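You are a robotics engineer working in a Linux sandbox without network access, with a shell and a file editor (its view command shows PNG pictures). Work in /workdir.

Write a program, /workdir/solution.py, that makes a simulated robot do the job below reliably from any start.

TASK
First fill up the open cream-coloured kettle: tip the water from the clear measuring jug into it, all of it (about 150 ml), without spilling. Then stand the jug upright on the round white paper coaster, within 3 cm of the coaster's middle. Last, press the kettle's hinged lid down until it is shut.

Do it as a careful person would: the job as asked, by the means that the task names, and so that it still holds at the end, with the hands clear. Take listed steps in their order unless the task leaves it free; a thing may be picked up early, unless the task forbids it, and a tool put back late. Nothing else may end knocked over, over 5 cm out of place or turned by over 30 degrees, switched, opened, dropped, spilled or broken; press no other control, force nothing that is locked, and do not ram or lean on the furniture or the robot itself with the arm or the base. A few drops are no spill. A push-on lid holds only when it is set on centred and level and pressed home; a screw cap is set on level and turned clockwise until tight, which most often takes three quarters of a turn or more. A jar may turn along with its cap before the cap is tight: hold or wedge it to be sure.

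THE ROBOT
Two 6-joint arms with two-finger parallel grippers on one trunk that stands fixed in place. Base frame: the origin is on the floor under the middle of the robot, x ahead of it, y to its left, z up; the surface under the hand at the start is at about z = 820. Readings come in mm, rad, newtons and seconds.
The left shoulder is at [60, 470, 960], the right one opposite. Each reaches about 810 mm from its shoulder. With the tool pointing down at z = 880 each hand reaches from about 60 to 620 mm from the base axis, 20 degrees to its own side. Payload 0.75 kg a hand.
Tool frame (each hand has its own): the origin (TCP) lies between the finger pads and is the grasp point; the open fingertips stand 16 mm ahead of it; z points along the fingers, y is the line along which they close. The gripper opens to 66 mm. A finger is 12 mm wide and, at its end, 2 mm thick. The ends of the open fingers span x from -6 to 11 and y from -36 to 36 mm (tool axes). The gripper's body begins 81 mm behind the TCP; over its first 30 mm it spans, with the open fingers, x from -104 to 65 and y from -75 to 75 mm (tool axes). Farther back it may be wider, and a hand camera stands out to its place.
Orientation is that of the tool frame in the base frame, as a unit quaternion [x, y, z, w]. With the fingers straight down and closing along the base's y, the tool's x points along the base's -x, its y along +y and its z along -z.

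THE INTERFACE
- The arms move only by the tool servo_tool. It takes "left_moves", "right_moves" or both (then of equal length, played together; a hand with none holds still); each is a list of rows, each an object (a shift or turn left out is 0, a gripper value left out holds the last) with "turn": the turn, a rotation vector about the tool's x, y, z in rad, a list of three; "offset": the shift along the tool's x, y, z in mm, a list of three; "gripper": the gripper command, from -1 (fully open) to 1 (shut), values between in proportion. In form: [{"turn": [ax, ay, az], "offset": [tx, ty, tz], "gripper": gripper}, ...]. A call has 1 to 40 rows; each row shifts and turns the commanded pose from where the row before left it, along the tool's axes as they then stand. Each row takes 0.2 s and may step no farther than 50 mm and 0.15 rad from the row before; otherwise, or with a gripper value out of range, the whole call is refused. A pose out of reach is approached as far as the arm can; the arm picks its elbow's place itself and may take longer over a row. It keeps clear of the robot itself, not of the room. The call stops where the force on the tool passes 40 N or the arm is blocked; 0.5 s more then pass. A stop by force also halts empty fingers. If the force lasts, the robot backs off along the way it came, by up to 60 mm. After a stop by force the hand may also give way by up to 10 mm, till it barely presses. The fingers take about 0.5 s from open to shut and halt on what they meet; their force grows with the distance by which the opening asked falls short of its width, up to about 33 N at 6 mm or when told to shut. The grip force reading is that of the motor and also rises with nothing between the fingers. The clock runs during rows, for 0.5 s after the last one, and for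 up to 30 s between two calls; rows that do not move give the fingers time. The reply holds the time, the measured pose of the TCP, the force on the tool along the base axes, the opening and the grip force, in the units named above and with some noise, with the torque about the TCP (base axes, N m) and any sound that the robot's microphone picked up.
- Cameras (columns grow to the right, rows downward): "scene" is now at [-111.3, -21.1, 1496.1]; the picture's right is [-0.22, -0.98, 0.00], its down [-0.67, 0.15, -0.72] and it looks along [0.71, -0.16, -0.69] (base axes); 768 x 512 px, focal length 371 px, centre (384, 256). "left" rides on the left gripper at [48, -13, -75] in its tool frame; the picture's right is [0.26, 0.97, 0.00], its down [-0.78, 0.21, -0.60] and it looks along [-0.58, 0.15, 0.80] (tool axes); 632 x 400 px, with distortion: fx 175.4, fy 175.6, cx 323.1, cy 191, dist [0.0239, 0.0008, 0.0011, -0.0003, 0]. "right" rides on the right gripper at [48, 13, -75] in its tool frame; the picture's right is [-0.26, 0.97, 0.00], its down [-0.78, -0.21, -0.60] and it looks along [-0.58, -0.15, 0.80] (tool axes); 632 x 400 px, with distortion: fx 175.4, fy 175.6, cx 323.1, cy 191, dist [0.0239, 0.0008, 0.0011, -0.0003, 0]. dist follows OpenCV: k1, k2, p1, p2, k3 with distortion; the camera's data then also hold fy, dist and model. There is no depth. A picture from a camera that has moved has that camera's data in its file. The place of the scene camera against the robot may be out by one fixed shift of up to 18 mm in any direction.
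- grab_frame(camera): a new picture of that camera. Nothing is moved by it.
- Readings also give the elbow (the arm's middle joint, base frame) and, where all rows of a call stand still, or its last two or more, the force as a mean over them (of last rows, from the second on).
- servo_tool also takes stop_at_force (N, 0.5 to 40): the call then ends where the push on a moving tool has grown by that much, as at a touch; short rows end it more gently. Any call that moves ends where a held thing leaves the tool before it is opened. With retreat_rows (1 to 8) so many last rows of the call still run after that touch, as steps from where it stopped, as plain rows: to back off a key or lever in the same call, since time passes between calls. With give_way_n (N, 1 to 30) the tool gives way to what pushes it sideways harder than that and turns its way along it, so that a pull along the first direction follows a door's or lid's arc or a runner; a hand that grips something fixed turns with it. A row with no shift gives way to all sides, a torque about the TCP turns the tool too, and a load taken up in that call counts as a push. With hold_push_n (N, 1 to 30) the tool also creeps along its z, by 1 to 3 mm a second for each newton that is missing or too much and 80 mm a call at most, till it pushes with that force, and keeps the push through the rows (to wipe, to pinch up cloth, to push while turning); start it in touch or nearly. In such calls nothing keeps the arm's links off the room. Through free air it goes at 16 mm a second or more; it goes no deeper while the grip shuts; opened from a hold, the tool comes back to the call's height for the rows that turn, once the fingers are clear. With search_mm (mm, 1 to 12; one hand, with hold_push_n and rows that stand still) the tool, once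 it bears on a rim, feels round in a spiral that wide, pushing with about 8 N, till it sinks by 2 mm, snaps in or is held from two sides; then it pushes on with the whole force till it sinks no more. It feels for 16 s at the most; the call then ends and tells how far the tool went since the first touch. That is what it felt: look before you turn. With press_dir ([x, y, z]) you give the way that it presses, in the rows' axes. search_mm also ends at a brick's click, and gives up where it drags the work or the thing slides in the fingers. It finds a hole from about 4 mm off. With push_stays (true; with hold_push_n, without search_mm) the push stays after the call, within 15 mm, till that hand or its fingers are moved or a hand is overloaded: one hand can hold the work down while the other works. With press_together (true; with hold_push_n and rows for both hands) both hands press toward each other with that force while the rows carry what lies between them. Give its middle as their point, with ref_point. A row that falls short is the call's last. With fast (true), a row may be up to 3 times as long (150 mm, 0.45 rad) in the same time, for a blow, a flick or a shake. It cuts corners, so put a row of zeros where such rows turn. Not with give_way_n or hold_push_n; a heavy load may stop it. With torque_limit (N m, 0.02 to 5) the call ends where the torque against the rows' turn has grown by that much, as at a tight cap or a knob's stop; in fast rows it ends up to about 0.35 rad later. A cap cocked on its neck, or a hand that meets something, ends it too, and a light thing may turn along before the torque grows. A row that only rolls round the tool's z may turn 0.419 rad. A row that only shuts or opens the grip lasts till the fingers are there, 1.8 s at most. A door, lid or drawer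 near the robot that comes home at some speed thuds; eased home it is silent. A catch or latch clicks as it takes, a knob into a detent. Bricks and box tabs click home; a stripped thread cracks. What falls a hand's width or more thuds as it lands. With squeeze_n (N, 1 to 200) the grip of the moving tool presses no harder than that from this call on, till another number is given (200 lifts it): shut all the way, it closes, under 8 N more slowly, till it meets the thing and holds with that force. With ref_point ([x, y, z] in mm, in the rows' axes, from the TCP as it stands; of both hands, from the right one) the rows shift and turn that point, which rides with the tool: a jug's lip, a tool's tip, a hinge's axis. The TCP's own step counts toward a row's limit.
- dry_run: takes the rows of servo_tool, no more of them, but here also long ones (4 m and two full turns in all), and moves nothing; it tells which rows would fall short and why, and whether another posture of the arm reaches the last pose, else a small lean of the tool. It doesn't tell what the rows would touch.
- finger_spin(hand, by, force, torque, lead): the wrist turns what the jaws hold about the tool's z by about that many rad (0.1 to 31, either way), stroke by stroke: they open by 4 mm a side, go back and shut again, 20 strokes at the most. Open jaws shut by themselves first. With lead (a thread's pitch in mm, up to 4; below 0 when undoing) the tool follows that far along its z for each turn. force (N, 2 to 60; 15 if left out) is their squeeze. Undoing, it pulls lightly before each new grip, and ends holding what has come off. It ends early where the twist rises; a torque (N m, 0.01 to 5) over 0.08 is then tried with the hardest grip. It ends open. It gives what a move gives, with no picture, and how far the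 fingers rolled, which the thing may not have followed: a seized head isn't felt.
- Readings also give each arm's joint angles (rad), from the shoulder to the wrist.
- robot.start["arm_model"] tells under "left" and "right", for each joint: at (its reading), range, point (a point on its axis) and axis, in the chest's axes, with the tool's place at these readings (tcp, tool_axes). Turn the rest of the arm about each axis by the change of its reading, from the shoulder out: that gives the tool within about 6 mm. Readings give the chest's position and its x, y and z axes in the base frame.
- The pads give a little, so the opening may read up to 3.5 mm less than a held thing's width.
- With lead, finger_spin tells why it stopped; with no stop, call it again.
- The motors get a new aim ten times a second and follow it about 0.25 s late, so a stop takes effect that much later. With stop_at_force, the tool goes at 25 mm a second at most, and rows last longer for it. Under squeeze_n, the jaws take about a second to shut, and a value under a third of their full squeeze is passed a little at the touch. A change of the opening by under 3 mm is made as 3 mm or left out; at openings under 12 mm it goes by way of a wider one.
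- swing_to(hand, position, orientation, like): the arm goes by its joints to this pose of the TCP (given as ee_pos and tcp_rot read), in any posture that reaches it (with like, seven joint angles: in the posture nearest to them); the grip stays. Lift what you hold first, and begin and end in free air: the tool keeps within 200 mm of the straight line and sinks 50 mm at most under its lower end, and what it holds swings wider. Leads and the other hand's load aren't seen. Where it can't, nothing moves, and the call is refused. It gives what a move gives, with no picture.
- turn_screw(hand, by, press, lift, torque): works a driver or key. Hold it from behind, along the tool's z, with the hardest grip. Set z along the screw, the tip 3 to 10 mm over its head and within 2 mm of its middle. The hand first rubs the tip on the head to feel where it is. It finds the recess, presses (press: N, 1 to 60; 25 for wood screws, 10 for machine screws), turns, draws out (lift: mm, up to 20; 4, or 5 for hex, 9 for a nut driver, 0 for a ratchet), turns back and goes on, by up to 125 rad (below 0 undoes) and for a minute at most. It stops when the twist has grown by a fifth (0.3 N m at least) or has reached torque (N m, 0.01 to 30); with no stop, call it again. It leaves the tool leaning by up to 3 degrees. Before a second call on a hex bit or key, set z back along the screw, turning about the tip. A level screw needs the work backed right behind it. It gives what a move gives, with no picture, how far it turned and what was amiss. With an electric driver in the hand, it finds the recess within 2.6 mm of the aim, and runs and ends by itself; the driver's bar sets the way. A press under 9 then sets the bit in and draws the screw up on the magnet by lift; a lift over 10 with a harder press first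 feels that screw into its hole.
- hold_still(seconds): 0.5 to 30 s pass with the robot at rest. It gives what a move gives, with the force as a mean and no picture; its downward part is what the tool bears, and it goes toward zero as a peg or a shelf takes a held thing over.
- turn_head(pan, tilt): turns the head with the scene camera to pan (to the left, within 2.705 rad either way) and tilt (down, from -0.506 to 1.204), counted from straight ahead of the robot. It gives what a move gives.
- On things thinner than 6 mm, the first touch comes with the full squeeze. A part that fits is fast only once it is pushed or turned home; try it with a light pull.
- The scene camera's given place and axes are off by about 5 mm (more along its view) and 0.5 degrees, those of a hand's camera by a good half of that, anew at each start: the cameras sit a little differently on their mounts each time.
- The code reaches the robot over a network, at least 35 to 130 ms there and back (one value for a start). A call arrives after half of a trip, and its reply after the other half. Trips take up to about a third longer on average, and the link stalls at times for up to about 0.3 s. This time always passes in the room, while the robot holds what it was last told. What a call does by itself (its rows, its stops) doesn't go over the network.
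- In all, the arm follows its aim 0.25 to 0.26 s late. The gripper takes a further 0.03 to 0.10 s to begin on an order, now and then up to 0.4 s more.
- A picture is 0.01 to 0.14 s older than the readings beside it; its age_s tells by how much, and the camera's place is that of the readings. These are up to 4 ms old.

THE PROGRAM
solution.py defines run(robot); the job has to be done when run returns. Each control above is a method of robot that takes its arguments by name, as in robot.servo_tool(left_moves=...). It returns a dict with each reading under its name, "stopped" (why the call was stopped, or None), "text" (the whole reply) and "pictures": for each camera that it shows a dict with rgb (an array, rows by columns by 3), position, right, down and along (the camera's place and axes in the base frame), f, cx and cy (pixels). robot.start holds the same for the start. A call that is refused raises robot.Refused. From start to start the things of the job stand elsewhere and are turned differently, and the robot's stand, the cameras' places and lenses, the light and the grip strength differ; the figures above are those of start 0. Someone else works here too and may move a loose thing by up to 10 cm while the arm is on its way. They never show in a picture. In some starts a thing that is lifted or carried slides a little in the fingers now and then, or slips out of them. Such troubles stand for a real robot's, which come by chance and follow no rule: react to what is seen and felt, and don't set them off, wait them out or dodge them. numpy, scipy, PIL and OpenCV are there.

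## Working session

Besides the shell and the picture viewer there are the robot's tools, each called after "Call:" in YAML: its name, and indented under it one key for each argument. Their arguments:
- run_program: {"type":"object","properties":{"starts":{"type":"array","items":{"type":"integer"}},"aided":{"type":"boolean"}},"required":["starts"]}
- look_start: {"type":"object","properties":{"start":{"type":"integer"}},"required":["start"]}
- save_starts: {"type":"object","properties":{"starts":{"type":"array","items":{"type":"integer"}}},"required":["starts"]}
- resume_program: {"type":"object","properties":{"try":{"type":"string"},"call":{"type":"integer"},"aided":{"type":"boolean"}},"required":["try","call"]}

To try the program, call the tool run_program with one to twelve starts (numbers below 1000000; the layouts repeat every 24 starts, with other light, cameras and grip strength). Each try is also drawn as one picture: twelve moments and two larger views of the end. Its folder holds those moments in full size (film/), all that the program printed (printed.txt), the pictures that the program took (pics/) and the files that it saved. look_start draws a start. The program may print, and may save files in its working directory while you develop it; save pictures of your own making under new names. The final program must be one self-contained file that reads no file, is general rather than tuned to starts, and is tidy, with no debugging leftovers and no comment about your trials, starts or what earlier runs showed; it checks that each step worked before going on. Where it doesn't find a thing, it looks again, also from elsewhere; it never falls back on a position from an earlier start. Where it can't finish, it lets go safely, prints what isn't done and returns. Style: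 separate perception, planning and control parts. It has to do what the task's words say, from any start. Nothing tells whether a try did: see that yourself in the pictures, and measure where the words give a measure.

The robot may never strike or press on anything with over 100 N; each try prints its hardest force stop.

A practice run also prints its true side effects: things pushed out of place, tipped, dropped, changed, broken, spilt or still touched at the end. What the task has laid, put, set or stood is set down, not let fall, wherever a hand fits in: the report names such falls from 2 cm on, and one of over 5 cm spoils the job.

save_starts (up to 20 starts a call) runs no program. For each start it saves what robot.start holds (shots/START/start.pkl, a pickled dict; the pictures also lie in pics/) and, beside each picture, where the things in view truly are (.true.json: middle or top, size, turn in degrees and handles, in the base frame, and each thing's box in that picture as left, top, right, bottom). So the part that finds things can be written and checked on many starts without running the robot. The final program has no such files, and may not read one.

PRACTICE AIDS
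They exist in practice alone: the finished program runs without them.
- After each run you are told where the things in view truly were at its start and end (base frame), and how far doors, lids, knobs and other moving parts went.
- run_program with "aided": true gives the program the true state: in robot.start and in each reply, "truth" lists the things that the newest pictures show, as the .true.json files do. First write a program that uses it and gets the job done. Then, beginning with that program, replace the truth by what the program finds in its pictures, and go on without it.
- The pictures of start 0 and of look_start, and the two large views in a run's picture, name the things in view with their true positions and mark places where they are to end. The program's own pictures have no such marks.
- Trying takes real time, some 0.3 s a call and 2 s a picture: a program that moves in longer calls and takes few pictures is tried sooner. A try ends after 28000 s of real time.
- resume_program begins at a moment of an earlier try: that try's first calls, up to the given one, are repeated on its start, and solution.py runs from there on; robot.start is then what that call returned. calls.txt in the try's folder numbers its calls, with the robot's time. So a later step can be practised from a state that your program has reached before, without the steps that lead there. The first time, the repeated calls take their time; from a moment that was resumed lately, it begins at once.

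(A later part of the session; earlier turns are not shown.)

```bash
cd /workdir && cat src/a_geom.py src/b_shapes.py
```

```text
"""Fill the kettle from the measuring jug, stand the jug on the coaster, shut the kettle's lid.

Lengths are in mm and angles in rad; poses are 4 x 4 matrices in the base frame.
The parts are: shapes of the things, perception, planning, control, and the job itself.
"""
import itertools
from collections import namedtuple
from functools import partial

import cv2
import numpy as np
from scipy.spatial.transform import Rotation

# ======================================================================================
# Poses
# ======================================================================================

DEG = np.pi / 180
UP = np.array([0.0, 0.0, 1.0])


def shift(v):
    """Pose(s) that shift by v."""
    v = np.asarray(v, float)
    pose = np.tile(np.eye(4), v.shape[:-1] + (1, 1))
    pose[..., :3, 3] = v
    return pose


def turn(axis, angle):
    """Pose(s) that turn about the axis 0, 1 or 2."""
    angle = np.asarray(angle, float)
    pose = np.tile(np.eye(4), angle.shape + (1, 1))
    i, j = (axis + 1) % 3, (axis + 2) % 3
    pose[..., i, i] = pose[..., j, j] = np.cos(angle)
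    pose[..., j, i] = np.sin(angle)
    pose[..., i, j] = -np.sin(angle)
    return pose


def twist(v):
    """Pose(s) from a shift and a rotation vector, six numbers each."""
    v = np.asarray(v, float)
    pose = shift(v[..., :3])
    pose[..., :3, :3] = Rotation.from_rotvec(v[..., 3:].reshape(-1, 3)).as_matrix().reshape(v.shape[:-1] + (3, 3))
    return pose


def untwist(pose):
    rotvec = Rotation.from_matrix(pose[..., :3, :3].reshape(-1, 3, 3)).as_rotvec()
    return np.concatenate([place(pose), rotvec.reshape(pose.shape[:-2] + (3,))], -1)


def place(pose):
    return pose[..., :3, 3]


def heading(pose):
    return np.arctan2(pose[..., 1, 0], pose[..., 0, 0])


def lean(pose):
    return np.arccos(np.clip(pose[..., 2, 2], -1, 1))


def inverse(pose):
    return np.linalg.inv(pose)


def apply(pose, points):
    """Points (n x 3) under pose(s)."""
    return points @ np.swapaxes(pose[..., :3, :3], -1, -2) + pose[..., None, :3, 3]


def vec(x, y, z):
    return np.stack(np.broadcast_arrays(x, y, z), -1).astype(float)


def toward(azimuth):
    return vec(np.cos(azimuth), np.sin(azimuth), 0)


def norm(v):
    return np.sqrt((v * v).sum(-1))


def unit(v):
    return v / (norm(v)[..., None] + 1e-9)


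def wrap(angle):
    return (angle + np.pi) % (2 * np.pi) - np.pi


def standing(x, y, yaw, z):
    return shift(vec(x, y, z)) @ turn(2, yaw)


def pointing(azimuth, dip, roll=0.0):
    """Tool turned to point along an azimuth, dipped below the level, its camera underneath at roll 0."""
    return turn(2, azimuth) @ turn(1, np.pi / 2 + dip) @ turn(2, roll)


def gap_between(pose, goal):
    """Shift and turn, in the base axes, that take a pose to the goal."""
    return np.r_[place(goal) - place(pose), Rotation.from_matrix(goal[:3, :3] @ pose[:3, :3].T).as_rotvec()]


def nudged(poses, by):
    """Poses shifted and turned about their own origins, in the base axes."""
    change = twist(by)
    result = np.array(np.broadcast_arrays(poses, change)[0])
    result[..., :3, :3] = change[..., :3, :3] @ poses[..., :3, :3]
    result[..., :3, 3] += place(change)
    return result


def blend(a, b, count):
    """Poses on the straight way from a (left out) to b; a and b may be stacks of poses."""
    share = np.arange(1, count + 1)[:, None] / count
    spin = untwist(inverse(a) @ b)[..., None, :] * share * [0, 0, 0, 1, 1, 1]
    poses = a[..., None, :, :] @ twist(spin)
    poses[..., :3, 3] = place(a)[..., None, :] + share * (place(b) - place(a))[..., None, :]
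    return poses


# ======================================================================================
# Shapes of the things
# ======================================================================================

COUNTER = 820.0

# A tapered wall, drawn out to a spout that points along x; spout_width is an angle.
Wall = namedtuple("Wall", "foot top height spout spout_width spout_start")
# A bar bent through corners (x, z); its section is an ellipse with these half axes.
Bar = namedtuple("Bar", "corners bend thick wide")

# Jug: origin in the middle of its foot, x toward the spout.
JUG = Wall(49.0, 59.5, 145.0, 14.5, 0.35, 99.0)
JUG_HANDLE = Bar(((-58.0, 132.5), (-93.0, 129.0), (-93.0, 26.0)), 16.0, 5.2, 9.0)
JUG_LIP = np.array([JUG.top + JUG.spout, 0.0, JUG.height])
HANDLE_X = JUG_HANDLE.corners[1][0]

# Kettle: origin in the middle of its foot, x toward the spout.
KETTLE = Wall(80.0, 59.0, 196.0, 20.0, 0.29, 140.0)
KETTLE_HANDLE = Bar(((-60.0, 182.5), (-122.0, 182.5), (-130.0, 51.0), (-68.0, 36.0)), 28.0, 10.6, 11.2)
KETTLE_MOUTH, BAND_HEIGHT, BAND_RADIUS = 56.0, 17.0, 76.5
HINGE = np.array([-61.5, 0.0, 199.0])
LID_OPEN, LID_LENGTH, LID_RADIUS, LID_THICK, KNOB = 82 * DEG, 101.5, 56.5, 5.0, 74.0

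COASTER_RADIUS = 48.0

# Cuts through a finger: the tool's z, and the spans in x and outward from its gripping face.
FINGER_SECTIONS = ((17, (-6, 8), (0, 2)), (-35, (-22, 20), (2, 22)), (-52, (-28, 27), (3, 25)), (-70, (-20, 18), (4, 26)))


def wall_points(wall, angle, z):
    rise = np.clip((z - wall.spout_start) / (wall.height - wall.spout_start), 0, 1)
    radius = (wall.foot + (wall.top - wall.foot) * z / wall.height
              + wall.spout * rise ** 2 * np.exp(-(wrap(angle) / wall.spout_width) ** 2))
    return vec(radius * np.cos(angle), radius * np.sin(angle), z)


def bar_points(bar):
    """Rings of points round a bar, whose far end is rounded."""
    corners = np.insert(np.array(bar.corners), 1, 0, axis=1)
    t = np.linspace(0, 1, 7)[:, None]
    line = [corners[:1]]
    for before, corner, after in zip(corners, corners[1:], corners[2:]):
        line.append(corner + bar.bend * ((1 - t) ** 2 * unit(before - corner) + t ** 2 * unit(after - corner)))
    line = np.concatenate(line + [corners[-1:]])
    length = np.r_[0, np.cumsum(norm(np.diff(line, axis=0)))]
    to_end = np.r_[np.linspace(length[-1], 8, int(length[-1] / 4.5)), 4, 1.5, 0.2]
    line = np.stack([np.interp(length[-1] - to_end, length, c) for c in line.T], -1)
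    across = np.cross(unit(np.gradient(line, axis=0)), [0, 1, 0])[:, None]
    angle = np.arange(20)[:, None] * np.pi / 10
    section = bar.thick * np.cos(angle) * across + bar.wide * np.sin(angle) * np.array([0, 1, 0])
    return line[:, None] + np.sqrt(1 - np.maximum(1 - to_end / 8, 0) ** 2)[:, None, None] * section


def lid_frame(opening):
    """The lid in the kettle's frame: origin on the hinge, x toward its free edge, z out of its top."""
    return shift(HINGE) @ turn(1, -opening)


def from_segment(points, a, b):
    a, b = np.asarray(a, float), np.asarray(b, float)
    along = np.clip((points - a) @ (b - a) / ((b - a) @ (b - a)), 0, 1)
    return norm(points - a - along[..., None] * (b - a))


def from_prism(across, along):
    """Distance from a solid, given the signed distances from its side and from its ends."""
    return np.hypot(np.maximum(across, 0), np.maximum(along, 0)) + np.minimum(np.maximum(across, along), 0)


def from_wall(points, wall):
    z = points[..., 2]
    radius = wall.foot + (wall.top - wall.foot) * np.clip(z / wall.height, 0, 1)
    return from_prism(np.hypot(points[..., 0], points[..., 1]) - radius, z - wall.height)


def from_bar(points, bar):
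    corners = np.insert(np.array(bar.corners), 1, 0, axis=1)
    return np.minimum.reduce([from_segment(points, a, b) for a, b in zip(corners, corners[1:])]) - bar.wide


def from_lid(points, opening=LID_OPEN):
    p = apply(inverse(lid_frame(opening)), points)
    outline = np.maximum(np.hypot(p[..., 0] + HINGE[0], p[..., 1]) - LID_RADIUS, p[..., 0] - LID_LENGTH)
    return np.minimum(from_prism(outline, np.abs(p[..., 2] - 2) - LID_THICK), norm(p - [KNOB, 0, 18]) - 13)


def from_kettle_body(points):
    spout = from_segment(points, (52, 0, 184), (70, 0, 187)) - 9
    switch = from_segment(points, (-40, 68, 22), (-60, 104, 22)) - 16
    return np.minimum.reduce([from_wall(points, KETTLE), from_bar(points, KETTLE_HANDLE), spout, switch])


def from_jug(points):
    spout = from_segment(points, (50, 0, 120), (66, 0, 138)) - 10
    return np.minimum.reduce([from_wall(points, JUG), from_bar(points, JUG_HANDLE), spout])
```

```bash
cd /workdir && cat src/c_see.py
```

```text
# ======================================================================================
# Perception: pictures, and outlines matched to their edges
# ======================================================================================

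class View:
    """A picture with its camera, and maps of its edges."""

    def __init__(self, picture):
        self.pose = np.eye(4)
        self.pose[:3] = np.transpose([picture[key] for key in ("right", "down", "along", "position")])
        self.focal = picture["f"], picture.get("fy", picture["f"])
        self.centre = picture["cx"] - 0.5, picture["cy"] - 0.5
        self.dist = picture.get("dist")
        red, green, blue = np.moveaxis(cv2.GaussianBlur(picture["rgb"].astype(np.float32), (0, 0), 0.7), -1, 0)
        level = (red + green + blue) / 3 + 20
        self.tones = {"dark": -np.log(level),
                      "cool": cv2.GaussianBlur((2 * blue - red - green) / level, (0, 0), 0.7),
                      "green": cv2.GaussianBlur((green - red) / level, (0, 0), 0.7)}
        self.clear = np.ones(level.shape, np.uint8)
        self.maps = {}

    def pixels(self, points, pose=np.eye(4)):
        """Columns and rows at which the points of a thing at this pose, or at these poses, show."""
        relative = (inverse(self.pose) @ pose).astype(np.float32)
        x, y, z = np.moveaxis(relative[..., :3, :3] @ points.T.astype(np.float32) + relative[..., :3, 3:], -2, 0)
        z = np.maximum(z, 0.3 * np.maximum(np.abs(x), np.abs(y)) + 1e-3)
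        x, y = x / z, y / z
        if self.dist is not None:
            k1, k2, p1, p2, k3 = map(float, self.dist)
            r = np.minimum(x * x + y * y, 6)
            grow = 1 + r * (k1 + r * (k2 + r * k3)) + 2 * (p1 * y + p2 * x)
            x, y = x * grow + p2 * r, y * grow + p1 * r
        return self.focal[0] * x + self.centre[0], self.focal[1] * y + self.centre[1]

    def sample(self, image, points, pose=np.eye(4)):
        return read(image, *self.pixels(points, pose))

    def hide(self, corners):
        """Mark the part of the picture that a convex body with these corners covers."""
        hull = cv2.convexHull(np.transpose(self.pixels(corners)).astype(np.int32))
        cv2.fillConvexPoly(self.clear, hull, 0)
        cv2.polylines(self.clear, [hull], True, 0, 9)

    def edges(self, tone, blur):
        """Four channels: the doubled direction of any edge, and the direction in which the tone grows."""
        if (tone, blur) not in self.maps:
            self.maps[tone, blur] = (cv2.GaussianBlur(self.edges(tone, 0), (0, 0), blur) * (1 + blur * blur) ** 0.5
                                     if blur else self.sharp_edges(tone))
        return self.maps[tone, blur]

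    def sharp_edges(self, tone):
        slopes = {name: (cv2.Scharr(image, -1, 1, 0) + 1j * cv2.Scharr(image, -1, 0, 1)) / (32 * FAINT_EDGE[name])
                  for name, image in self.tones.items()}

        def strength_nearby(energy):
            return 1 + (energy + cv2.dilate(energy, np.ones((3, 3)))) / 2

        any_edge = sum(s * s for s in slopes.values()) / strength_nearby(sum(np.abs(s) ** 2 for s in slopes.values()))
        growth = slopes[tone] * np.abs(slopes[tone]) / strength_nearby(np.abs(slopes[tone]) ** 2)
        maps = np.stack([any_edge.real, any_edge.imag, growth.real, growth.imag], -1)
        return (maps * self.clear[..., None]).astype(np.float32)


FAINT_EDGE = {"dark": 0.02, "cool": 0.02, "green": 0.02}       # change of a tone per pixel


def hand_view(picture, tool, opening):
    """The view of a hand's camera, without what its own fingers cover."""
    view = View(picture)
    for side in (-1, 1):
        corners = [(x, side * (opening / 2 + y), z) for z, xs, ys in FINGER_SECTIONS for x in xs for y in ys]
        view.hide(apply(tool, np.array(corners, float)))
    return view


def read(image, columns, rows):
    """An image's values between its pixels; 0 outside."""
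    flat = [np.asarray(a, np.float32).reshape(-1, a.shape[-1]) for a in (columns, rows)]
    return cv2.remap(image, *flat, cv2.INTER_LINEAR).reshape(columns.shape + image.shape[2:])


# Short strokes of an outline: their ends, a point on their inner side, and how much each counts
# as an edge of any kind and as one toward whose inner side the thing's tone grows.
Strokes = namedtuple("Strokes", "start end inner weights")


def strokes(line, inner, plain, toned, keep=True):
    count = len(line) - 1
    weights = np.stack([np.broadcast_to(w, count) for w in (plain, toned)], -1)
    keep = np.broadcast_to(keep, count)
    return Strokes(line[:-1][keep], line[1:][keep], np.broadcast_to(inner, line.shape)[1:][keep], weights[keep])


def gather(parts):
    return Strokes(*(np.concatenate(field) for field in zip(*parts)))


def silhouette(rings, eye, plain, toned):
    """Strokes where the lines of sight graze a surface that is given as rings of points."""
    normals = np.cross(np.roll(rings, -1, 1) - np.roll(rings, 1, 1), np.gradient(rings, axis=0))
    facing = (unit(normals) * (eye - rings)).sum(-1)
    following = np.roll(facing, -1, 1)
    index, parts = np.arange(len(rings)), []
    for sign in (1, -1):
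        crossing = (sign * facing > 0) & (sign * following <= 0)
        at = crossing.argmax(1)
        share = (facing / (facing - following + 1e-9))[index, at, None]
        line = (1 - share) * rings[index, at] + share * np.roll(rings, -1, 1)[index, at]
        found = crossing.any(1)
        keep = found[1:] & found[:-1] & (norm(np.diff(line, axis=0)) < 25)
        parts.append(strokes(line, rings.mean(1), plain, toned, keep))
    return gather(parts)


ROUND = np.linspace(-np.pi, np.pi, 61)


def wall_rings(wall, low):
    return wall_points(wall, ROUND[None, :-1], np.linspace(low, wall.height, 22)[:, None])


def faces_eye(wall, z, eye):
    """For each stroke round a wall at this height, whether the wall's outside faces the eye."""
    angle = ROUND[1:] - np.pi / 60
    normals = toward(angle) - (wall.top - wall.foot) / wall.height * UP
    return (normals * (eye - wall_points(wall, angle, z))).sum(-1) > 0


def jug_body_outline(eye):
    parts = [silhouette(wall_rings(JUG, 5), eye, 0.5, 0.5)]
    for z, end_faces_eye, weight_within in ((1.0, eye[2] < 0, 0.1), (JUG.height, eye[2] > JUG.height, 0.5)):
        outermost = faces_eye(JUG, z, eye) != end_faces_eye
        parts.append(strokes(wall_points(JUG, ROUND, z), z * UP, np.where(outermost, 0.5, weight_within), 0.5 * outermost))
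    return gather(parts)


def jug_outline(eye):
    return gather([jug_body_outline(eye), silhouette(bar_points(JUG_HANDLE), eye, 0.5, 0.5)])


def kettle_body_outline(eye):
    near, mouth_shows = faces_eye(KETTLE, 0, eye), eye[2] > KETTLE.height + 10
    return gather([silhouette(wall_rings(KETTLE, BAND_HEIGHT), eye, 0.5, 0),
                   strokes(BAND_RADIUS * toward(ROUND), 30 * UP, 0.1, 0.9, near),
                   strokes(wall_points(KETTLE, ROUND, BAND_HEIGHT), wall_points(KETTLE, ROUND, -20), 0.1, 0.9, near),
                   strokes(wall_points(KETTLE, ROUND, KETTLE.height), KETTLE.height * UP, 0.3, 0.7 * mouth_shows)])


def lid_outline(eye, opening):
    x, y = np.minimum(LID_RADIUS * np.cos(ROUND) - HINGE[0], LID_LENGTH), LID_RADIUS * np.sin(ROUND)
    top, underside = (apply(lid_frame(opening), vec(x, y, z)) for z in (LID_THICK, -2))
    middle, normal = top.mean(0), lid_frame(opening)[:3, 2]
    top_outermost = (((top[1:] - middle) * (eye - top[1:])).sum(-1) > 0) != (normal @ (eye - middle) > 0)
    return gather([strokes(top, middle - 4 * normal, 0.2, 0.6, top_outermost),
                   strokes(underside, middle - 4 * normal, 0.2, 0.6, ~top_outermost)])


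def kettle_outline(eye, opening):
    return gather([kettle_body_outline(eye), silhouette(bar_points(KETTLE_HANDLE), eye, 0.2, 0.8), lid_outline(eye, opening)])


def coaster_outline(eye):
    return strokes(COASTER_RADIUS * toward(ROUND), np.zeros(3), 0.4, 0.6)


def from_opaque_kettle(points, opening):
    return np.minimum.reduce([from_wall(points, KETTLE), from_bar(points, KETTLE_HANDLE) + 5, from_lid(points, opening)])


# How a thing looks: its outline from an eye, the nearly round part of that, the tone that is stronger within it,
# and the distance from its own opaque parts. The milky jug and the white coaster look cooler than the warm room.
Looks = namedtuple("Looks", "outline body tone opaque")
JUG_LOOKS = Looks(jug_outline, jug_body_outline, "cool", None)
COASTER_LOOKS = Looks(coaster_outline, coaster_outline, "cool", None)


def kettle_looks(opening):
    return Looks(partial(kettle_outline, opening=opening), kettle_body_outline, "dark",
                 partial(from_opaque_kettle, opening=opening))


def solid(distance, pose):
    """The distance from a thing at this pose, for points in the base frame."""
    return lambda points: distance(apply(inverse(pose), points))


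def in_sight(view, points, solids):
    """Which points show in the picture; solids are functions that give the distance from opaque things."""
    shown = view.sample(view.clear, points) > 0
    to_eye = place(view.pose) - points
    steps = np.minimum(np.cumsum(np.linspace(5, 20, 36)), norm(to_eye)[:, None])
    rays = points[:, None] + steps[..., None] * unit(to_eye)[:, None]
    for distance in solids:
        shown &= distance(rays).min(-1) > -2
    return shown


class Match:
    """Tells how well the outline of a thing near a given pose lies on the edges of a picture."""

    def __init__(self, view, looks, pose, solids=()):
        every = looks.outline(place(inverse(pose) @ view.pose))
        solids = list(solids) + ([solid(looks.opaque, pose)] if looks.opaque else [])
        shown = in_sight(view, apply(pose, (every.start + every.end) / 2), solids)
        start, end, inner = (np.dot([1, 1j], view.pixels(p, pose)) for p in every[:3])
        length = np.abs(end - start)
        inward = 1j * (end - start) / (length + 1e-6)
        inward *= np.sign(((inner - start) / inward).real)
        plain, toned = every.weights.T * length
        shown[0] |= not shown.any()
        self.view, self.tone, self.points = view, looks.tone, ((every.start + every.end) / 2)[shown]
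        self.pattern = np.stack([plain * (inward ** 2).real, plain * (inward ** 2).imag,
                                 toned * inward.real, toned * inward.imag], -1)[shown].astype(np.float32)
        self.length = (plain + toned)[shown].sum() + 1e-6
        self.share = self.length / (plain + toned).sum()

    def pixels(self, poses, blur=0):
        """The length of outline that lies on edges, for each pose."""
        values = self.view.sample(self.view.edges(self.tone, blur), self.points, poses)
        return values.reshape(values.shape[:-2] + (-1,)) @ self.pattern.ravel()

    def quality(self, poses, blur=0):
        return self.pixels(poses, blur) / self.length


def best_change(worth, spread, blurs, stiffness=6.0, size=120):
    """Differential evolution, from blurred to sharp edges, for the change that has most worth(changes, blur).

    A change as large as spread has to gain stiffness pixels of matched outline."""
    rng = np.random.default_rng(0)
    spread = np.asarray(spread, float)
    crowd = rng.normal(size=(12 * size, len(spread))) * rng.uniform(0.3, 1.3, (12 * size, 1))
    crowd[0] = 0

    def value(changes, blur):
        return worth(changes * spread, blur) - stiffness * (changes ** 2).sum(1)

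    for blur in blurs:
        values = value(crowd, blur)
        best = np.argsort(-values)[:size]
        crowd, values = crowd[best], values[best]
        for _ in range(3 * len(spread)):
            leaders = crowd[np.argsort(-values)[rng.integers(size // 4, size=size)]]
            one, another = crowd[rng.integers(size, size=(2, size))]
            trial = (crowd + rng.uniform(0, 0.8, (size, 1)) * (leaders - crowd) + rng.uniform(0.2, 0.8, (size, 1)) * (one - another)
                     + 0.01 * blur * rng.normal(size=crowd.shape))
            tried = value(trial, blur)
            better = tried > values
            crowd[better], values[better] = trial[better], tried[better]
    return crowd[values.argmax()] * spread


# ======================================================================================
# Perception: finding the things
# ======================================================================================

Found = namedtuple("Found", "pose quality")
WORKPLACE = ((180, 860), (-520, 560))


def square(half, step):
    offsets = np.arange(-half, half + 1, step)
    return vec(offsets[:, None], offsets[None, :], 0).reshape(-1, 3)


def likely_places(view, looks, solids, area, count):
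    """Places on the counter where the round part of the thing matches best."""
    body = Looks(looks.body, None, looks.tone, None)
    places, worth = [], []
    for x, y in itertools.product(*(np.arange(low + 70, high + 70, 147) for low, high in area)):
        pose = standing(x, y, 0, COUNTER)
        match = Match(view, body, pose)
        places.append(place(pose) + square(70, 7))
        worth.append(match.quality(shift(places[-1]), 1.5) * match.share)
    places, worth = np.concatenate(places), np.concatenate(worth)
    for _ in range(count):
        best = places[worth.argmax()]
        worth[norm(places - best) < 40] = -1
        yield best


def stood(view, looks, pose, solids, spread=(6, 6, 0, 0.1), blurs=(1.5, 0.7)):
    """The best match near this pose of a thing that stands upright."""
    def moved(changes):
        return shift(changes[..., :3]) @ pose @ turn(2, changes[..., 3])

    match = Match(view, looks, pose, solids)
    best = moved(best_change(lambda changes, blur: match.pixels(moved(changes), blur), spread, blurs, 2.0, 50))
    match = Match(view, looks, best, solids)
    return Found(best, match.quality(best, 0.7) * min(1, match.share / 0.6))


def search(view, looks, solids=(), area=WORKPLACE, headings=24, count=4):
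    """The best match anywhere in the area, in any heading, of a thing that stands upright on the counter."""
    found = []
    for spot in likely_places(view, looks, solids, area, count):
        tried = []
        for yaw in np.arange(headings) * 2 * np.pi / headings:
            pose = shift(spot) @ turn(2, yaw)
            match = Match(view, looks, pose, solids)
            poses = shift(square(12, 4)) @ pose
            quality = match.quality(poses, 1.5) * min(1, match.share / 0.6)
            tried.append(Found(poses[quality.argmax()], quality.max()))
        found += sorted(tried, key=lambda f: -f.quality)[:2]
    found = [stood(view, looks, f.pose, solids) for f in sorted(found, key=lambda f: -f.quality)[:4]]
    return max(found, key=lambda f: f.quality)
```

```bash
cd /workdir && cat src/d_plan.py
```

```text
# ======================================================================================
# Planning: the arm
# ======================================================================================

HANDS = ("left", "right")
SHOULDER = {"left": np.array([60.0, 470.0, 960.0]), "right": np.array([60.0, -470.0, 960.0])}
UPPER_ARM, FOREARM, HAND, ELBOW_CRANK = 305.8, 300.0, 200.0, 0.196
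JOINT_LOW = np.array([-3.05, -1.81, 0.03, -3.05, -1.83, -3.05])
JOINT_HIGH = np.array([3.05, 1.22, 3.10, 3.05, 2.19, 3.05])
WRIST_TO_TOOL = shift([HAND, 0, 0]) @ turn(1, np.pi / 2)

# Balls (x, y, z, radius) that cover the hand, in the tool frame, and points that cover the jug.
FINGER_BALLS = np.array([(0, side * y, z, r) for side in (-1, 1)
                         for y, z, r in ((19, 10, 7), (24, -15, 12), (30, -45, 20))], float)
BODY_BALLS = np.array([(x, y, -93, 17) for x in (-17, 17) for y in (-60, -30, 0, 30, 60)]
                      + [(-80, 0, -108, 30), (-48, 0, -115, 20), (50, 13, -85, 17), (50, -13, -85, 17),
                         (0, 0, -130, 38), (0, 0, -165, 38), (0, 0, -200, 42)], float)
JUG_POINTS = np.concatenate([wall_points(JUG, np.arange(n) * 2 * np.pi / n, np.full(n, z))
                             for z, n in ((0, 10), (45, 10), (90, 10), (120, 12), (JUG.height, 20))])


def other(hand):
    return HANDS[hand == "left"]


def tool_pose(hand, q):
    """Forward kinematics; q is waist, shoulder, elbow, forearm roll, wrist pitch and tool roll."""
    waist, shoulder, elbow, roll, pitch, spin = np.moveaxis(q, -1, 0)
    return (shift(SHOULDER[hand]) @ turn(2, waist) @ turn(1, shoulder + ELBOW_CRANK - np.pi / 2)
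            @ shift([UPPER_ARM, 0, 0]) @ turn(1, elbow - ELBOW_CRANK) @ shift([FOREARM, 0, 0])
            @ turn(0, roll) @ turn(1, pitch) @ turn(0, spin) @ WRIST_TO_TOOL)


def posture(hand, tool):
    """Inverse kinematics, elbow up: the joint angles, the elbow's place and the shoulder-to-wrist span."""
    wrist = tool @ inverse(WRIST_TO_TOOL)
    v = place(wrist) - SHOULDER[hand]
    span = norm(v)
    bend = np.arccos(np.clip((span ** 2 - UPPER_ARM ** 2 - FOREARM ** 2) / (2 * UPPER_ARM * FOREARM), -1, 1))
    waist = np.arctan2(v[..., 1], v[..., 0])
    slope = (np.arctan2(np.hypot(v[..., 0], v[..., 1]), v[..., 2])
             - np.arctan2(FOREARM * np.sin(bend), UPPER_ARM + FOREARM * np.cos(bend)))
    m = turn(1, np.pi / 2 - slope - bend) @ turn(2, -waist) @ wrist
    q = np.stack([waist, slope - ELBOW_CRANK, bend + ELBOW_CRANK, np.arctan2(m[..., 1, 0], -m[..., 2, 0]),
                  np.arccos(np.clip(m[..., 0, 0], -1, 1)), np.arctan2(m[..., 0, 1], m[..., 0, 2])], -1)
    elbow = SHOULDER[hand] + UPPER_ARM * (np.sin(slope)[..., None] * toward(waist) + np.cos(slope)[..., None] * UP)
    return q, elbow, span


def joint_room(hand, tool):
    """Room is a margin on a common scale: 1 and more is easy, below 0 is impossible."""
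    q, _, span = posture(hand, tool)
    to_limit = np.minimum(q - JOINT_LOW, JOINT_HIGH - q).min(-1)
    return np.minimum.reduce([(597 - span) / 22, (to_limit - 0.05) / 0.2, (q[..., 4] - 0.2) / 0.25])


def gap_room(gap):
    return (gap - 3) / 22


def arm_balls(hand, tool):
    """Middles and radii of balls that cover the fingers, the hand and the forearm, in that order."""
    balls = np.concatenate([FINGER_BALLS, BODY_BALLS])
    wrist = place(tool) - HAND * tool[..., :3, 2]
    share = np.array([0.15, 0.3, 0.45, 0.6, 0.8, 1.0])[:, None]
    forearm = wrist[..., None, :] + share * (posture(hand, tool)[1] - wrist)[..., None, :]
    return np.concatenate([apply(tool, balls[:, :3]), forearm], -2), np.r_[balls[:, 3], np.full(len(share), 42.0)]


class Space:
    """What one arm has to keep clear of: kettle, standing jug, counter, trunk and the other arm."""

    def __init__(self, hand, kettle, jug=None, other_tool=None, opening=LID_OPEN):
        self.hand, self.kettle, self.jug, self.opening = hand, kettle, jug, opening
        self.other_arm = None if other_tool is None else arm_balls(other(hand), other_tool)

    def from_things(self, points):
        local = apply(inverse(self.kettle), points)
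        gap = from_kettle_body(local)
        if self.opening is not None:
            gap = np.minimum(gap, from_lid(local, self.opening))
        if self.other_arm is not None:
            for middle, radius in zip(self.other_arm[0][1::3], self.other_arm[1][1::3]):
                gap = np.minimum(gap, norm(points - middle) - radius - 45)
        return gap

    def room(self, tool, held=None, gripping=None):
        """Room at tool poses; held is the tool's pose in the jug it carries, gripping the jug it is taking."""
        balls, radii = arm_balls(self.hand, tool)
        trunk = np.hypot(balls[..., 0] + 120, balls[..., 1]) - 90
        gap = np.minimum.reduce([self.from_things(balls), balls[..., 2] - COUNTER - 8, trunk]) - radii
        if gripping is not None:
            n = len(FINGER_BALLS)
            to_jug = from_jug(apply(inverse(gripping), balls[..., n:, :])) - radii[n:] + 10
            gap[..., n:] = np.minimum(gap[..., n:], to_jug)
        elif self.jug is not None and held is None:
            gap = np.minimum(gap, from_jug(apply(inverse(self.jug), balls)) - radii)
        gap = gap.min(-1)
        if held is not None:
            gap = np.minimum(gap, self.from_things(apply(tool @ inverse(held), JUG_POINTS)).min(-1))
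        return np.minimum(joint_room(self.hand, tool), gap_room(gap))

    def search_path(self, start, end, spread, to_tool, held=None, bounds=None):
        """Bend the straight way from start to end until it has room. Returns the tool's path and its least room."""
        rng = np.random.default_rng(0)
        middle = np.array([start + (end - start) / 3, start + (end - start) * 2 / 3])
        spread = np.array([spread, spread], float)
        best = middle
        for _ in range(6):
            controls = middle + spread * rng.normal(size=(70, 2, len(start))) * rng.uniform(0.2, 1.2, (70, 1, 1))
            controls[0] = best
            if bounds is not None:
                controls = np.clip(controls, *bounds)
            paths = to_tool(bezier(start, controls, end))
            room = self.room(paths, held)
            strides = np.abs(np.diff(posture(self.hand, paths)[0], axis=1))
            room[:, 1:] = np.minimum(room[:, 1:], (0.9 - strides.max(-1)) / 0.3)
            length = norm(np.diff(place(paths), axis=1)).sum(1) + 60 * strides.sum((1, 2))
            wanted = np.minimum(1.4, np.minimum(room[0, 0], room[0, -1]) + 4 * np.sin(np.linspace(0, np.pi, room.shape[1])))
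            short = np.maximum(wanted - room, 0)
            order = np.argsort((short ** 2).sum(1) + 5 * short.max(1) + length / 400)
            best, middle = controls[order[0]], controls[order[:7]].mean(0)
            spread = 0.5 * spread + 0.6 * controls[order[:7]].std(0)
            if short[order[0]].max() < 0.15:
                break
        return paths[order[0]], room[order[0], 2:-1].min()

    def free_path(self, start, end):
        """A way for the empty hand, planned in the joints."""
        a, b = posture(self.hand, start)[0], posture(self.hand, end)[0]
        return self.search_path(a, b, [0.3, 0.5, 0.4, 0.3, 0.4, 0.2], lambda q: tool_pose(self.hand, q))

    def carry_path(self, held, start, end):
        """A way for the held jug between two of its poses that never tips it farther than it is at one of them."""
        pivot = shift(place(held))
        a, b = (np.r_[place(jug @ pivot), jug_angles(jug)] for jug in (start, end))
        bounds = (np.array([-np.inf, -np.inf, min(a[2], b[2]), -np.inf, -0.1, -0.35]),
                  np.array([np.inf, np.inf, np.inf, np.inf, max(a[4], b[4], 0.1), 0.35]))

        def to_tool(v):
            return shift(v[..., :3]) @ turn(2, v[..., 3]) @ turn(1, v[..., 4]) @ turn(0, v[..., 5]) @ inverse(pivot) @ held

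        swing = wrap(b[3] - a[3])
        found = []
        for swing in [swing] + [swing - 2 * np.pi * np.sign(swing)] * int(abs(swing) > 2.3):
            b[3] = a[3] + swing
            found.append(self.search_path(a, b, [110, 110, 130, 0.4, 0.3, 0.12], to_tool, held, bounds))
        return max(found, key=lambda path_and_room: path_and_room[1])


def jug_angles(jug):
    """Heading, tip toward the spout and sideways roll; good for any tip."""
    side = jug[:3, 1]
    yaw, roll = np.arctan2(-side[0], side[1]), np.arcsin(side[2])
    rest = turn(2, -yaw) @ jug @ turn(0, -roll)
    tip = np.arctan2(rest[0, 2], rest[0, 0])
    return yaw, tip, np.arctan2(*(turn(1, -tip) @ turn(2, -yaw) @ jug)[[2, 1], 1])


def bezier(start, controls, end, count=20):
    t = np.linspace(0, 1, count)[:, None]
    return ((1 - t) ** 3 * start + 3 * t * (1 - t) ** 2 * controls[:, None, 0]
            + 3 * t ** 2 * (1 - t) * controls[:, None, 1] + t ** 3 * end)


# ======================================================================================
# Planning: grips, pour and hand-overs
# ======================================================================================

Grip = namedtuple("Grip", "pose on_handle cost")       # pose: the tool in the jug's frame
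Pour = namedtuple("Pour", "azimuth lip margin")        # lip: its place in the kettle's frame
Move = namedtuple("Move", "hand grip target")          # take the jug and stand it at target

APPROACH, LIFT = 65.0, 25.0
POUR_START, POUR_END = 45 * DEG, 103 * DEG
STREAM_SPEED, STREAM_RADIUS = 300.0, 8.0
HAND_OVER_COST, EXTRA_MOVE_COST, HOPELESS = 0.15, 0.4, -3.0

HANDLE_GRIPS = [Grip(shift([HANDLE_X, 0, 102]) @ pointing(side * np.pi / 2, dip * DEG, roll) @ shift([0, 0, 3]), True, cost)
                for side in (-1, 1) for roll in (0, np.pi) for dip, cost in ((2, 0.1), (12, 0), (25, 0), (40, 0.15))]
RIM_GRIPS = [Grip(turn(2, at * DEG) @ shift([JUG.top - 2, 0, JUG.height - 14]) @ turn(1, 4 * DEG)
                  @ pointing(-np.pi / 2, (90 + slant) * DEG, roll), False, 0.5 + abs(slant) / 200)
             for at in (-130, -95, -60, 60, 95, 130) for slant in (-30, 0, 30) for roll in (0, np.pi)]


def grip_poses(grips):
    return np.array([grip.pose for grip in grips])


def take_room(space, jugs, grips):
    """Room for taking (or leaving) standing jugs with each of the grips: jugs x grips."""
    jugs = jugs[..., None, None, :, :]
    tools = jugs @ grip_poses(grips)[:, None] @ shift(vec(0, 0, [0, -APPROACH / 2, -APPROACH]))
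    lifted = shift(LIFT * UP) @ tools[..., 0, :, :]
    return np.minimum(space.room(tools, gripping=jugs).min(-1), joint_room(space.hand, lifted))


def pour_poses(kettle, azimuth, lip, tips):
    """The jug's poses at these tips; its lip starts higher, so that its belly clears the kettle's rim."""
    rise = np.interp(tips, [45 * DEG, 62 * DEG, 80 * DEG], [30, 12, 0])
    rise = np.maximum(rise - np.maximum(lip[..., None, 2] - KETTLE.height - 40, 0), 0)
    lips = apply(kettle, lip[..., None, :] + rise[..., None] * UP)
    return shift(lips) @ turn(2, azimuth) @ turn(1, tips) @ shift(-JUG_LIP)


POUR_TIPS = np.array([POUR_START, 60 * DEG, 75 * DEG, 90 * DEG, POUR_END])


def pour_options(kettle):
    """For each direction, the place for the lip that leaves most margin to the lid and to the mouth's edge."""
    lips = np.array(list(itertools.product(np.arange(0, 41, 5.0), np.arange(-20, 21, 5.0),
                                           KETTLE.height + np.array([30, 42, 55, 70]))))
    fall = lips[:, 2] - KETTLE.height
    options = []
    for relative in np.arange(80, 281, 10) * DEG:
        points = apply(pour_poses(np.eye(4), relative, lips, POUR_TIPS), JUG_POINTS)
        gap = np.minimum(from_kettle_body(points), from_lid(points)).min((-1, -2))
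        landing = lips + STREAM_SPEED * np.sqrt(2 * (fall + 10) / 9810)[:, None] * toward(relative)
        inside = KETTLE_MOUTH - STREAM_RADIUS - np.maximum(norm(lips[:, :2]), norm(landing[:, :2]))
        margin = np.minimum(gap, inside) - 0.03 * fall
        best = margin.argmax()
        options.append(Pour(heading(kettle) + relative, lips[best], margin[best]))
    return options


def pour_worth(space, options, grips):
    """How good it is to pour with each grip in each of the ways: grips x options."""
    jugs = np.array([pour_poses(space.kettle, o.azimuth, o.lip, POUR_TIPS) for o in options])
    tools = jugs[None] @ grip_poses(grips)[:, None, None]
    strides = np.abs(np.diff(posture(space.hand, tools)[0], axis=2)).max((-1, -2))
    room = np.minimum(space.room(tools).min(-1), (1.2 - strides) / 0.4)
    return joined(room, np.array([(o.margin - 8) / 20 for o in options]))


def way_to_pour(space, grip, jug, pour):
    start = pour_poses(space.kettle, pour.azimuth, pour.lip, POUR_TIPS)[0]
    return space.carry_path(grip.pose, jug, start)


def first_that_holds(ranked, true_worth, tries=8):
    """Check (hoped worth, choice) pairs, best first, until no unchecked one can beat the best checked."""
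    best = (HOPELESS, None)
    for hoped, choice in sorted(ranked, key=lambda pair: -pair[0])[:tries]:
        if hoped < best[0] + 0.08:
            break
        best = max(best, (hoped + joined(true_worth(choice) + 0.2) - 1, choice), key=lambda pair: pair[0])
    return best


def joined(*rooms):
    """The worth of steps that all have to work: each tight one takes some off, an impossible one spoils it."""
    return 1 - sum(np.maximum(1 - r, 0) ** 2 + 10 * (r < 0) for r in rooms)


def costs(grips):
    return np.array([grip.cost for grip in grips])


def standing_poses(spots, kettle):
    """The jug on each of these spots in every heading, where it is well clear of the kettle."""
    yaws = np.arange(24) * 15 * DEG
    poses = standing(spots[:, None, 0], spots[:, None, 1], yaws[None, :], COUNTER).reshape(-1, 4, 4)
    points = np.concatenate([JUG_POINTS[::2], [(HANDLE_X, 0, 40), (HANDLE_X, 0, 130)]])
    return poses[from_kettle_body(apply(inverse(kettle) @ poses, points)).min(-1) > 25]


def move_effort(jug, targets):
    return norm(place(targets) - place(jug)) / 1500 + np.abs(wrap(heading(targets) - heading(jug))) / 25


def carry_room(space, grip, start, end):
    lift = shift(LIFT * UP)
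    return space.carry_path(grip.pose, lift @ start, lift @ end)[1]


def best_move(spaces, jug, targets, worth_there):
    """The best Move of the standing jug to one of the targets; worth_there(hand, grips) is targets x grips."""
    grips, ranked = HANDLE_GRIPS + RIM_GRIPS, []
    for hand, space in spaces.items():
        here = take_room(space, jug, grips)
        usable = [grip for grip, room in zip(grips, here) if room > 0]
        if usable:
            worth = (worth_there(hand, usable) + joined(here[here > 0]) - 1 - costs(usable)
                     - move_effort(jug, targets)[:, None])
            ranked += [(worth[t, g], Move(hand, usable[g], targets[t]))
                       for g in range(len(usable)) for t in np.argsort(-worth[:, g])[:2]]
    return first_that_holds(ranked, lambda move: carry_room(spaces[move.hand], move.grip, jug, move.target), 14)


def best_stopover(spaces, jug, targets, worth):
    """The best Move to one of these poses on the counter, from which the job goes on with the given worth."""
    keep = np.argsort(move_effort(jug, targets) - worth)[:50]
    targets, worth = targets[keep], worth[keep] - EXTRA_MOVE_COST
    return best_move(spaces, jug, targets, lambda hand, grips:
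                     worth[:, None] + joined(take_room(spaces[hand], targets, grips)) - 1)


def plan_pour(jug, kettle, spots, may_move):
    """A Move without target, to pour with; or one that brings the jug to where it can be poured from; or None."""
    spaces = {hand: Space(hand, kettle) for hand in HANDS}
    options = pour_options(kettle)
    pouring, ranked = {}, []
    for hand, cost in zip(HANDS, (0, HAND_OVER_COST)):
        pouring[hand] = pour_worth(spaces[hand], options, HANDLE_GRIPS) - costs(HANDLE_GRIPS)[:, None] - cost
        worth = pouring[hand] + joined(take_room(spaces[hand], jug, HANDLE_GRIPS))[:, None] - 1
        ranked += [(worth[g, o], (hand, HANDLE_GRIPS[g], options[o]))
                   for g in range(len(HANDLE_GRIPS)) for o in np.argsort(-worth[g])[:2]]
    direct, choice = first_that_holds(ranked, lambda c: way_to_pour(spaces[c[0]], c[1], shift(LIFT * UP) @ jug, c[2])[1])
    if may_move and direct < 1 - EXTRA_MOVE_COST - HAND_OVER_COST - 0.15:
        targets = standing_poses(spots, kettle)
        worth = np.full(len(targets), -np.inf)
        for hand in HANDS:
            by_grip = pouring[hand].max(1)
            good = np.argsort(-by_grip)[:6]
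            there = joined(take_room(spaces[hand], targets, [HANDLE_GRIPS[i] for i in good])) - 1
            worth = np.maximum(worth, (there + by_grip[good]).max(1))
        staged, move = best_stopover(spaces, jug, targets, worth)
        if staged > direct:
            return move
    return choice and Move(choice[0], choice[1], None)


def choose_pour(space, grip, jug):
    """The best way to pour from the jug in the hand, or None."""
    options = pour_options(space.kettle)
    worth = pour_worth(space, options, [grip])[0]
    return first_that_holds(list(zip(worth, options)), lambda pour: way_to_pour(space, grip, jug, pour)[1])[1]


def on_coaster(coaster):
    return standing(coaster[0], coaster[1], np.arange(36) * 10 * DEG, COUNTER)


def coaster_worth(space, coaster, grips):
    """For each heading on the coaster and each grip; the hand had better stay on the robot's side of it."""
    targets = on_coaster(coaster)
    hands = place(targets[:, None] @ grip_poses(grips) @ shift([0, 0, -100]))
    return joined(take_room(space, targets, grips)) - np.maximum(hands[..., 0] - coaster[0] + 90, 0) / 150


def plan_onto_coaster(space, grip, jug, coaster):
    """The pose on the coaster for the jug in this hand, or None if the hand does not get there with ease."""
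    targets = on_coaster(coaster)
    worth = coaster_worth(space, coaster, [grip])[:, 0] - move_effort(jug, targets) / 3
    worth, target = first_that_holds(list(zip(worth, targets)), lambda target: carry_room(space, grip, jug, target))
    return target if worth > 0 else None


def plan_hand_over(space, grip, jug, coaster, spots):
    """A pose on the counter for the jug in this hand, if possible one from which the other hand can go on."""
    helper = Space(other(space.hand), space.kettle)
    targets = standing_poses(spots, space.kettle)
    worth = joined(take_room(space, targets, [grip])[:, 0]) - norm(place(targets)[:, :2] - spots[0]) / 1500
    keep = np.argsort(-worth)[:120]
    targets, worth = targets[keep], worth[keep] - move_effort(jug, targets[keep]) / 3
    grips = HANDLE_GRIPS + RIM_GRIPS[::3]
    onward = 1 if coaster is None else coaster_worth(helper, coaster, grips).max(0)
    worth += np.maximum((joined(take_room(helper, targets, grips)) + onward - costs(grips)).max(1) - 2, -1.5)
    return first_that_holds(list(zip(worth, targets)), lambda target: carry_room(space, grip, jug, target), 20)[1]


def plan_to_coaster(jug, kettle, coaster, spots):
    """A Move that stands the jug on the coaster, or else one that brings it within the other hand's reach; or None."""
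    spaces = {hand: Space(hand, kettle) for hand in HANDS}
    move = best_move(spaces, jug, on_coaster(coaster), lambda hand, grips: coaster_worth(spaces[hand], coaster, grips))[1]
    if move is None:
        targets = standing_poses(spots, kettle)
        worth = np.max([(joined(take_room(space, targets, HANDLE_GRIPS)) - 1
                         + coaster_worth(space, coaster, HANDLE_GRIPS).max(0)).max(1) for space in spaces.values()], 0)
        move = best_stopover(spaces, jug, targets, worth)[1]
    return move


# ======================================================================================
# Planning: the lid and places to look from
# ======================================================================================

FINGERTIP = 16.0
PUSH_RADIUS, PUSH_SIDE, LID_TOP = 82.0, 32.0, 8.0
PUSH_ANGLES = np.array([108, 95, 82, 70, 55, 40, 25, 12, 0]) * DEG


def lid_push_poses(kettle, orientation, side, openings):
    """Tool poses with the shut fingers' tips on the lid, beside its knob, at these openings of the lid."""
    tips = place(kettle @ lid_frame(openings) @ shift([PUSH_RADIUS, side * PUSH_SIDE, LID_TOP]))
    return shift(tips) @ orientation @ shift([0, 0, -FINGERTIP])


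def plan_lid(kettle, jug, tools, opening):
    """Hand, tool orientation and side of the knob for pushing the lid shut, or None."""
    angles = itertools.product(np.arange(-180, 180, 15), (45, 55, 65, 78), (0, 90, 180, -90))
    azimuth, dip, roll = np.array(list(angles)).T * DEG
    orientations = pointing(azimuth, dip, roll)
    openings = np.minimum(PUSH_ANGLES, opening + PUSH_ANGLES[0] - LID_OPEN)
    count, ranked = len(FINGER_BALLS), []
    for hand, side in itertools.product(HANDS, (-1, 1)):
        poses = lid_push_poses(kettle, orientations[:, None], side, openings)
        balls, radii = arm_balls(hand, poses)
        local = apply(inverse(kettle), balls)
        gap = from_kettle_body(local[..., count:, :]) - radii[count:]
        for i, angle in enumerate(openings):
            gap[:, i] = np.minimum(gap[:, i], from_lid(local[:, i, count:], min(angle, opening)) - radii[count:])
        shaft = apply(inverse(kettle) @ poses[:, 0], vec(0, 0, [10, -15, -40]))
        shaft_gap = (from_lid(shaft, opening) - [6, 10, 18]).min(-1)
        room = np.minimum(joint_room(hand, poses), gap_room(gap.min(-1))).min(-1)
        worth = joined(room - 0.3, gap_room(shaft_gap) + 0.2) - np.cos(dip) / 2 - np.abs(roll) / 30
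        ranked += [(worth[i], (hand, orientations[i], side)) for i in np.argsort(-worth)[:4]]

    def way_room(choice):
        hand, orientation, side = choice
        start = shift(40 * UP) @ lid_push_poses(kettle, orientation, side, openings[0])
        return Space(hand, kettle, jug, tools[other(hand)], opening).free_path(tools[hand], start)[1]

    return first_that_holds(ranked, way_room)[1]
```

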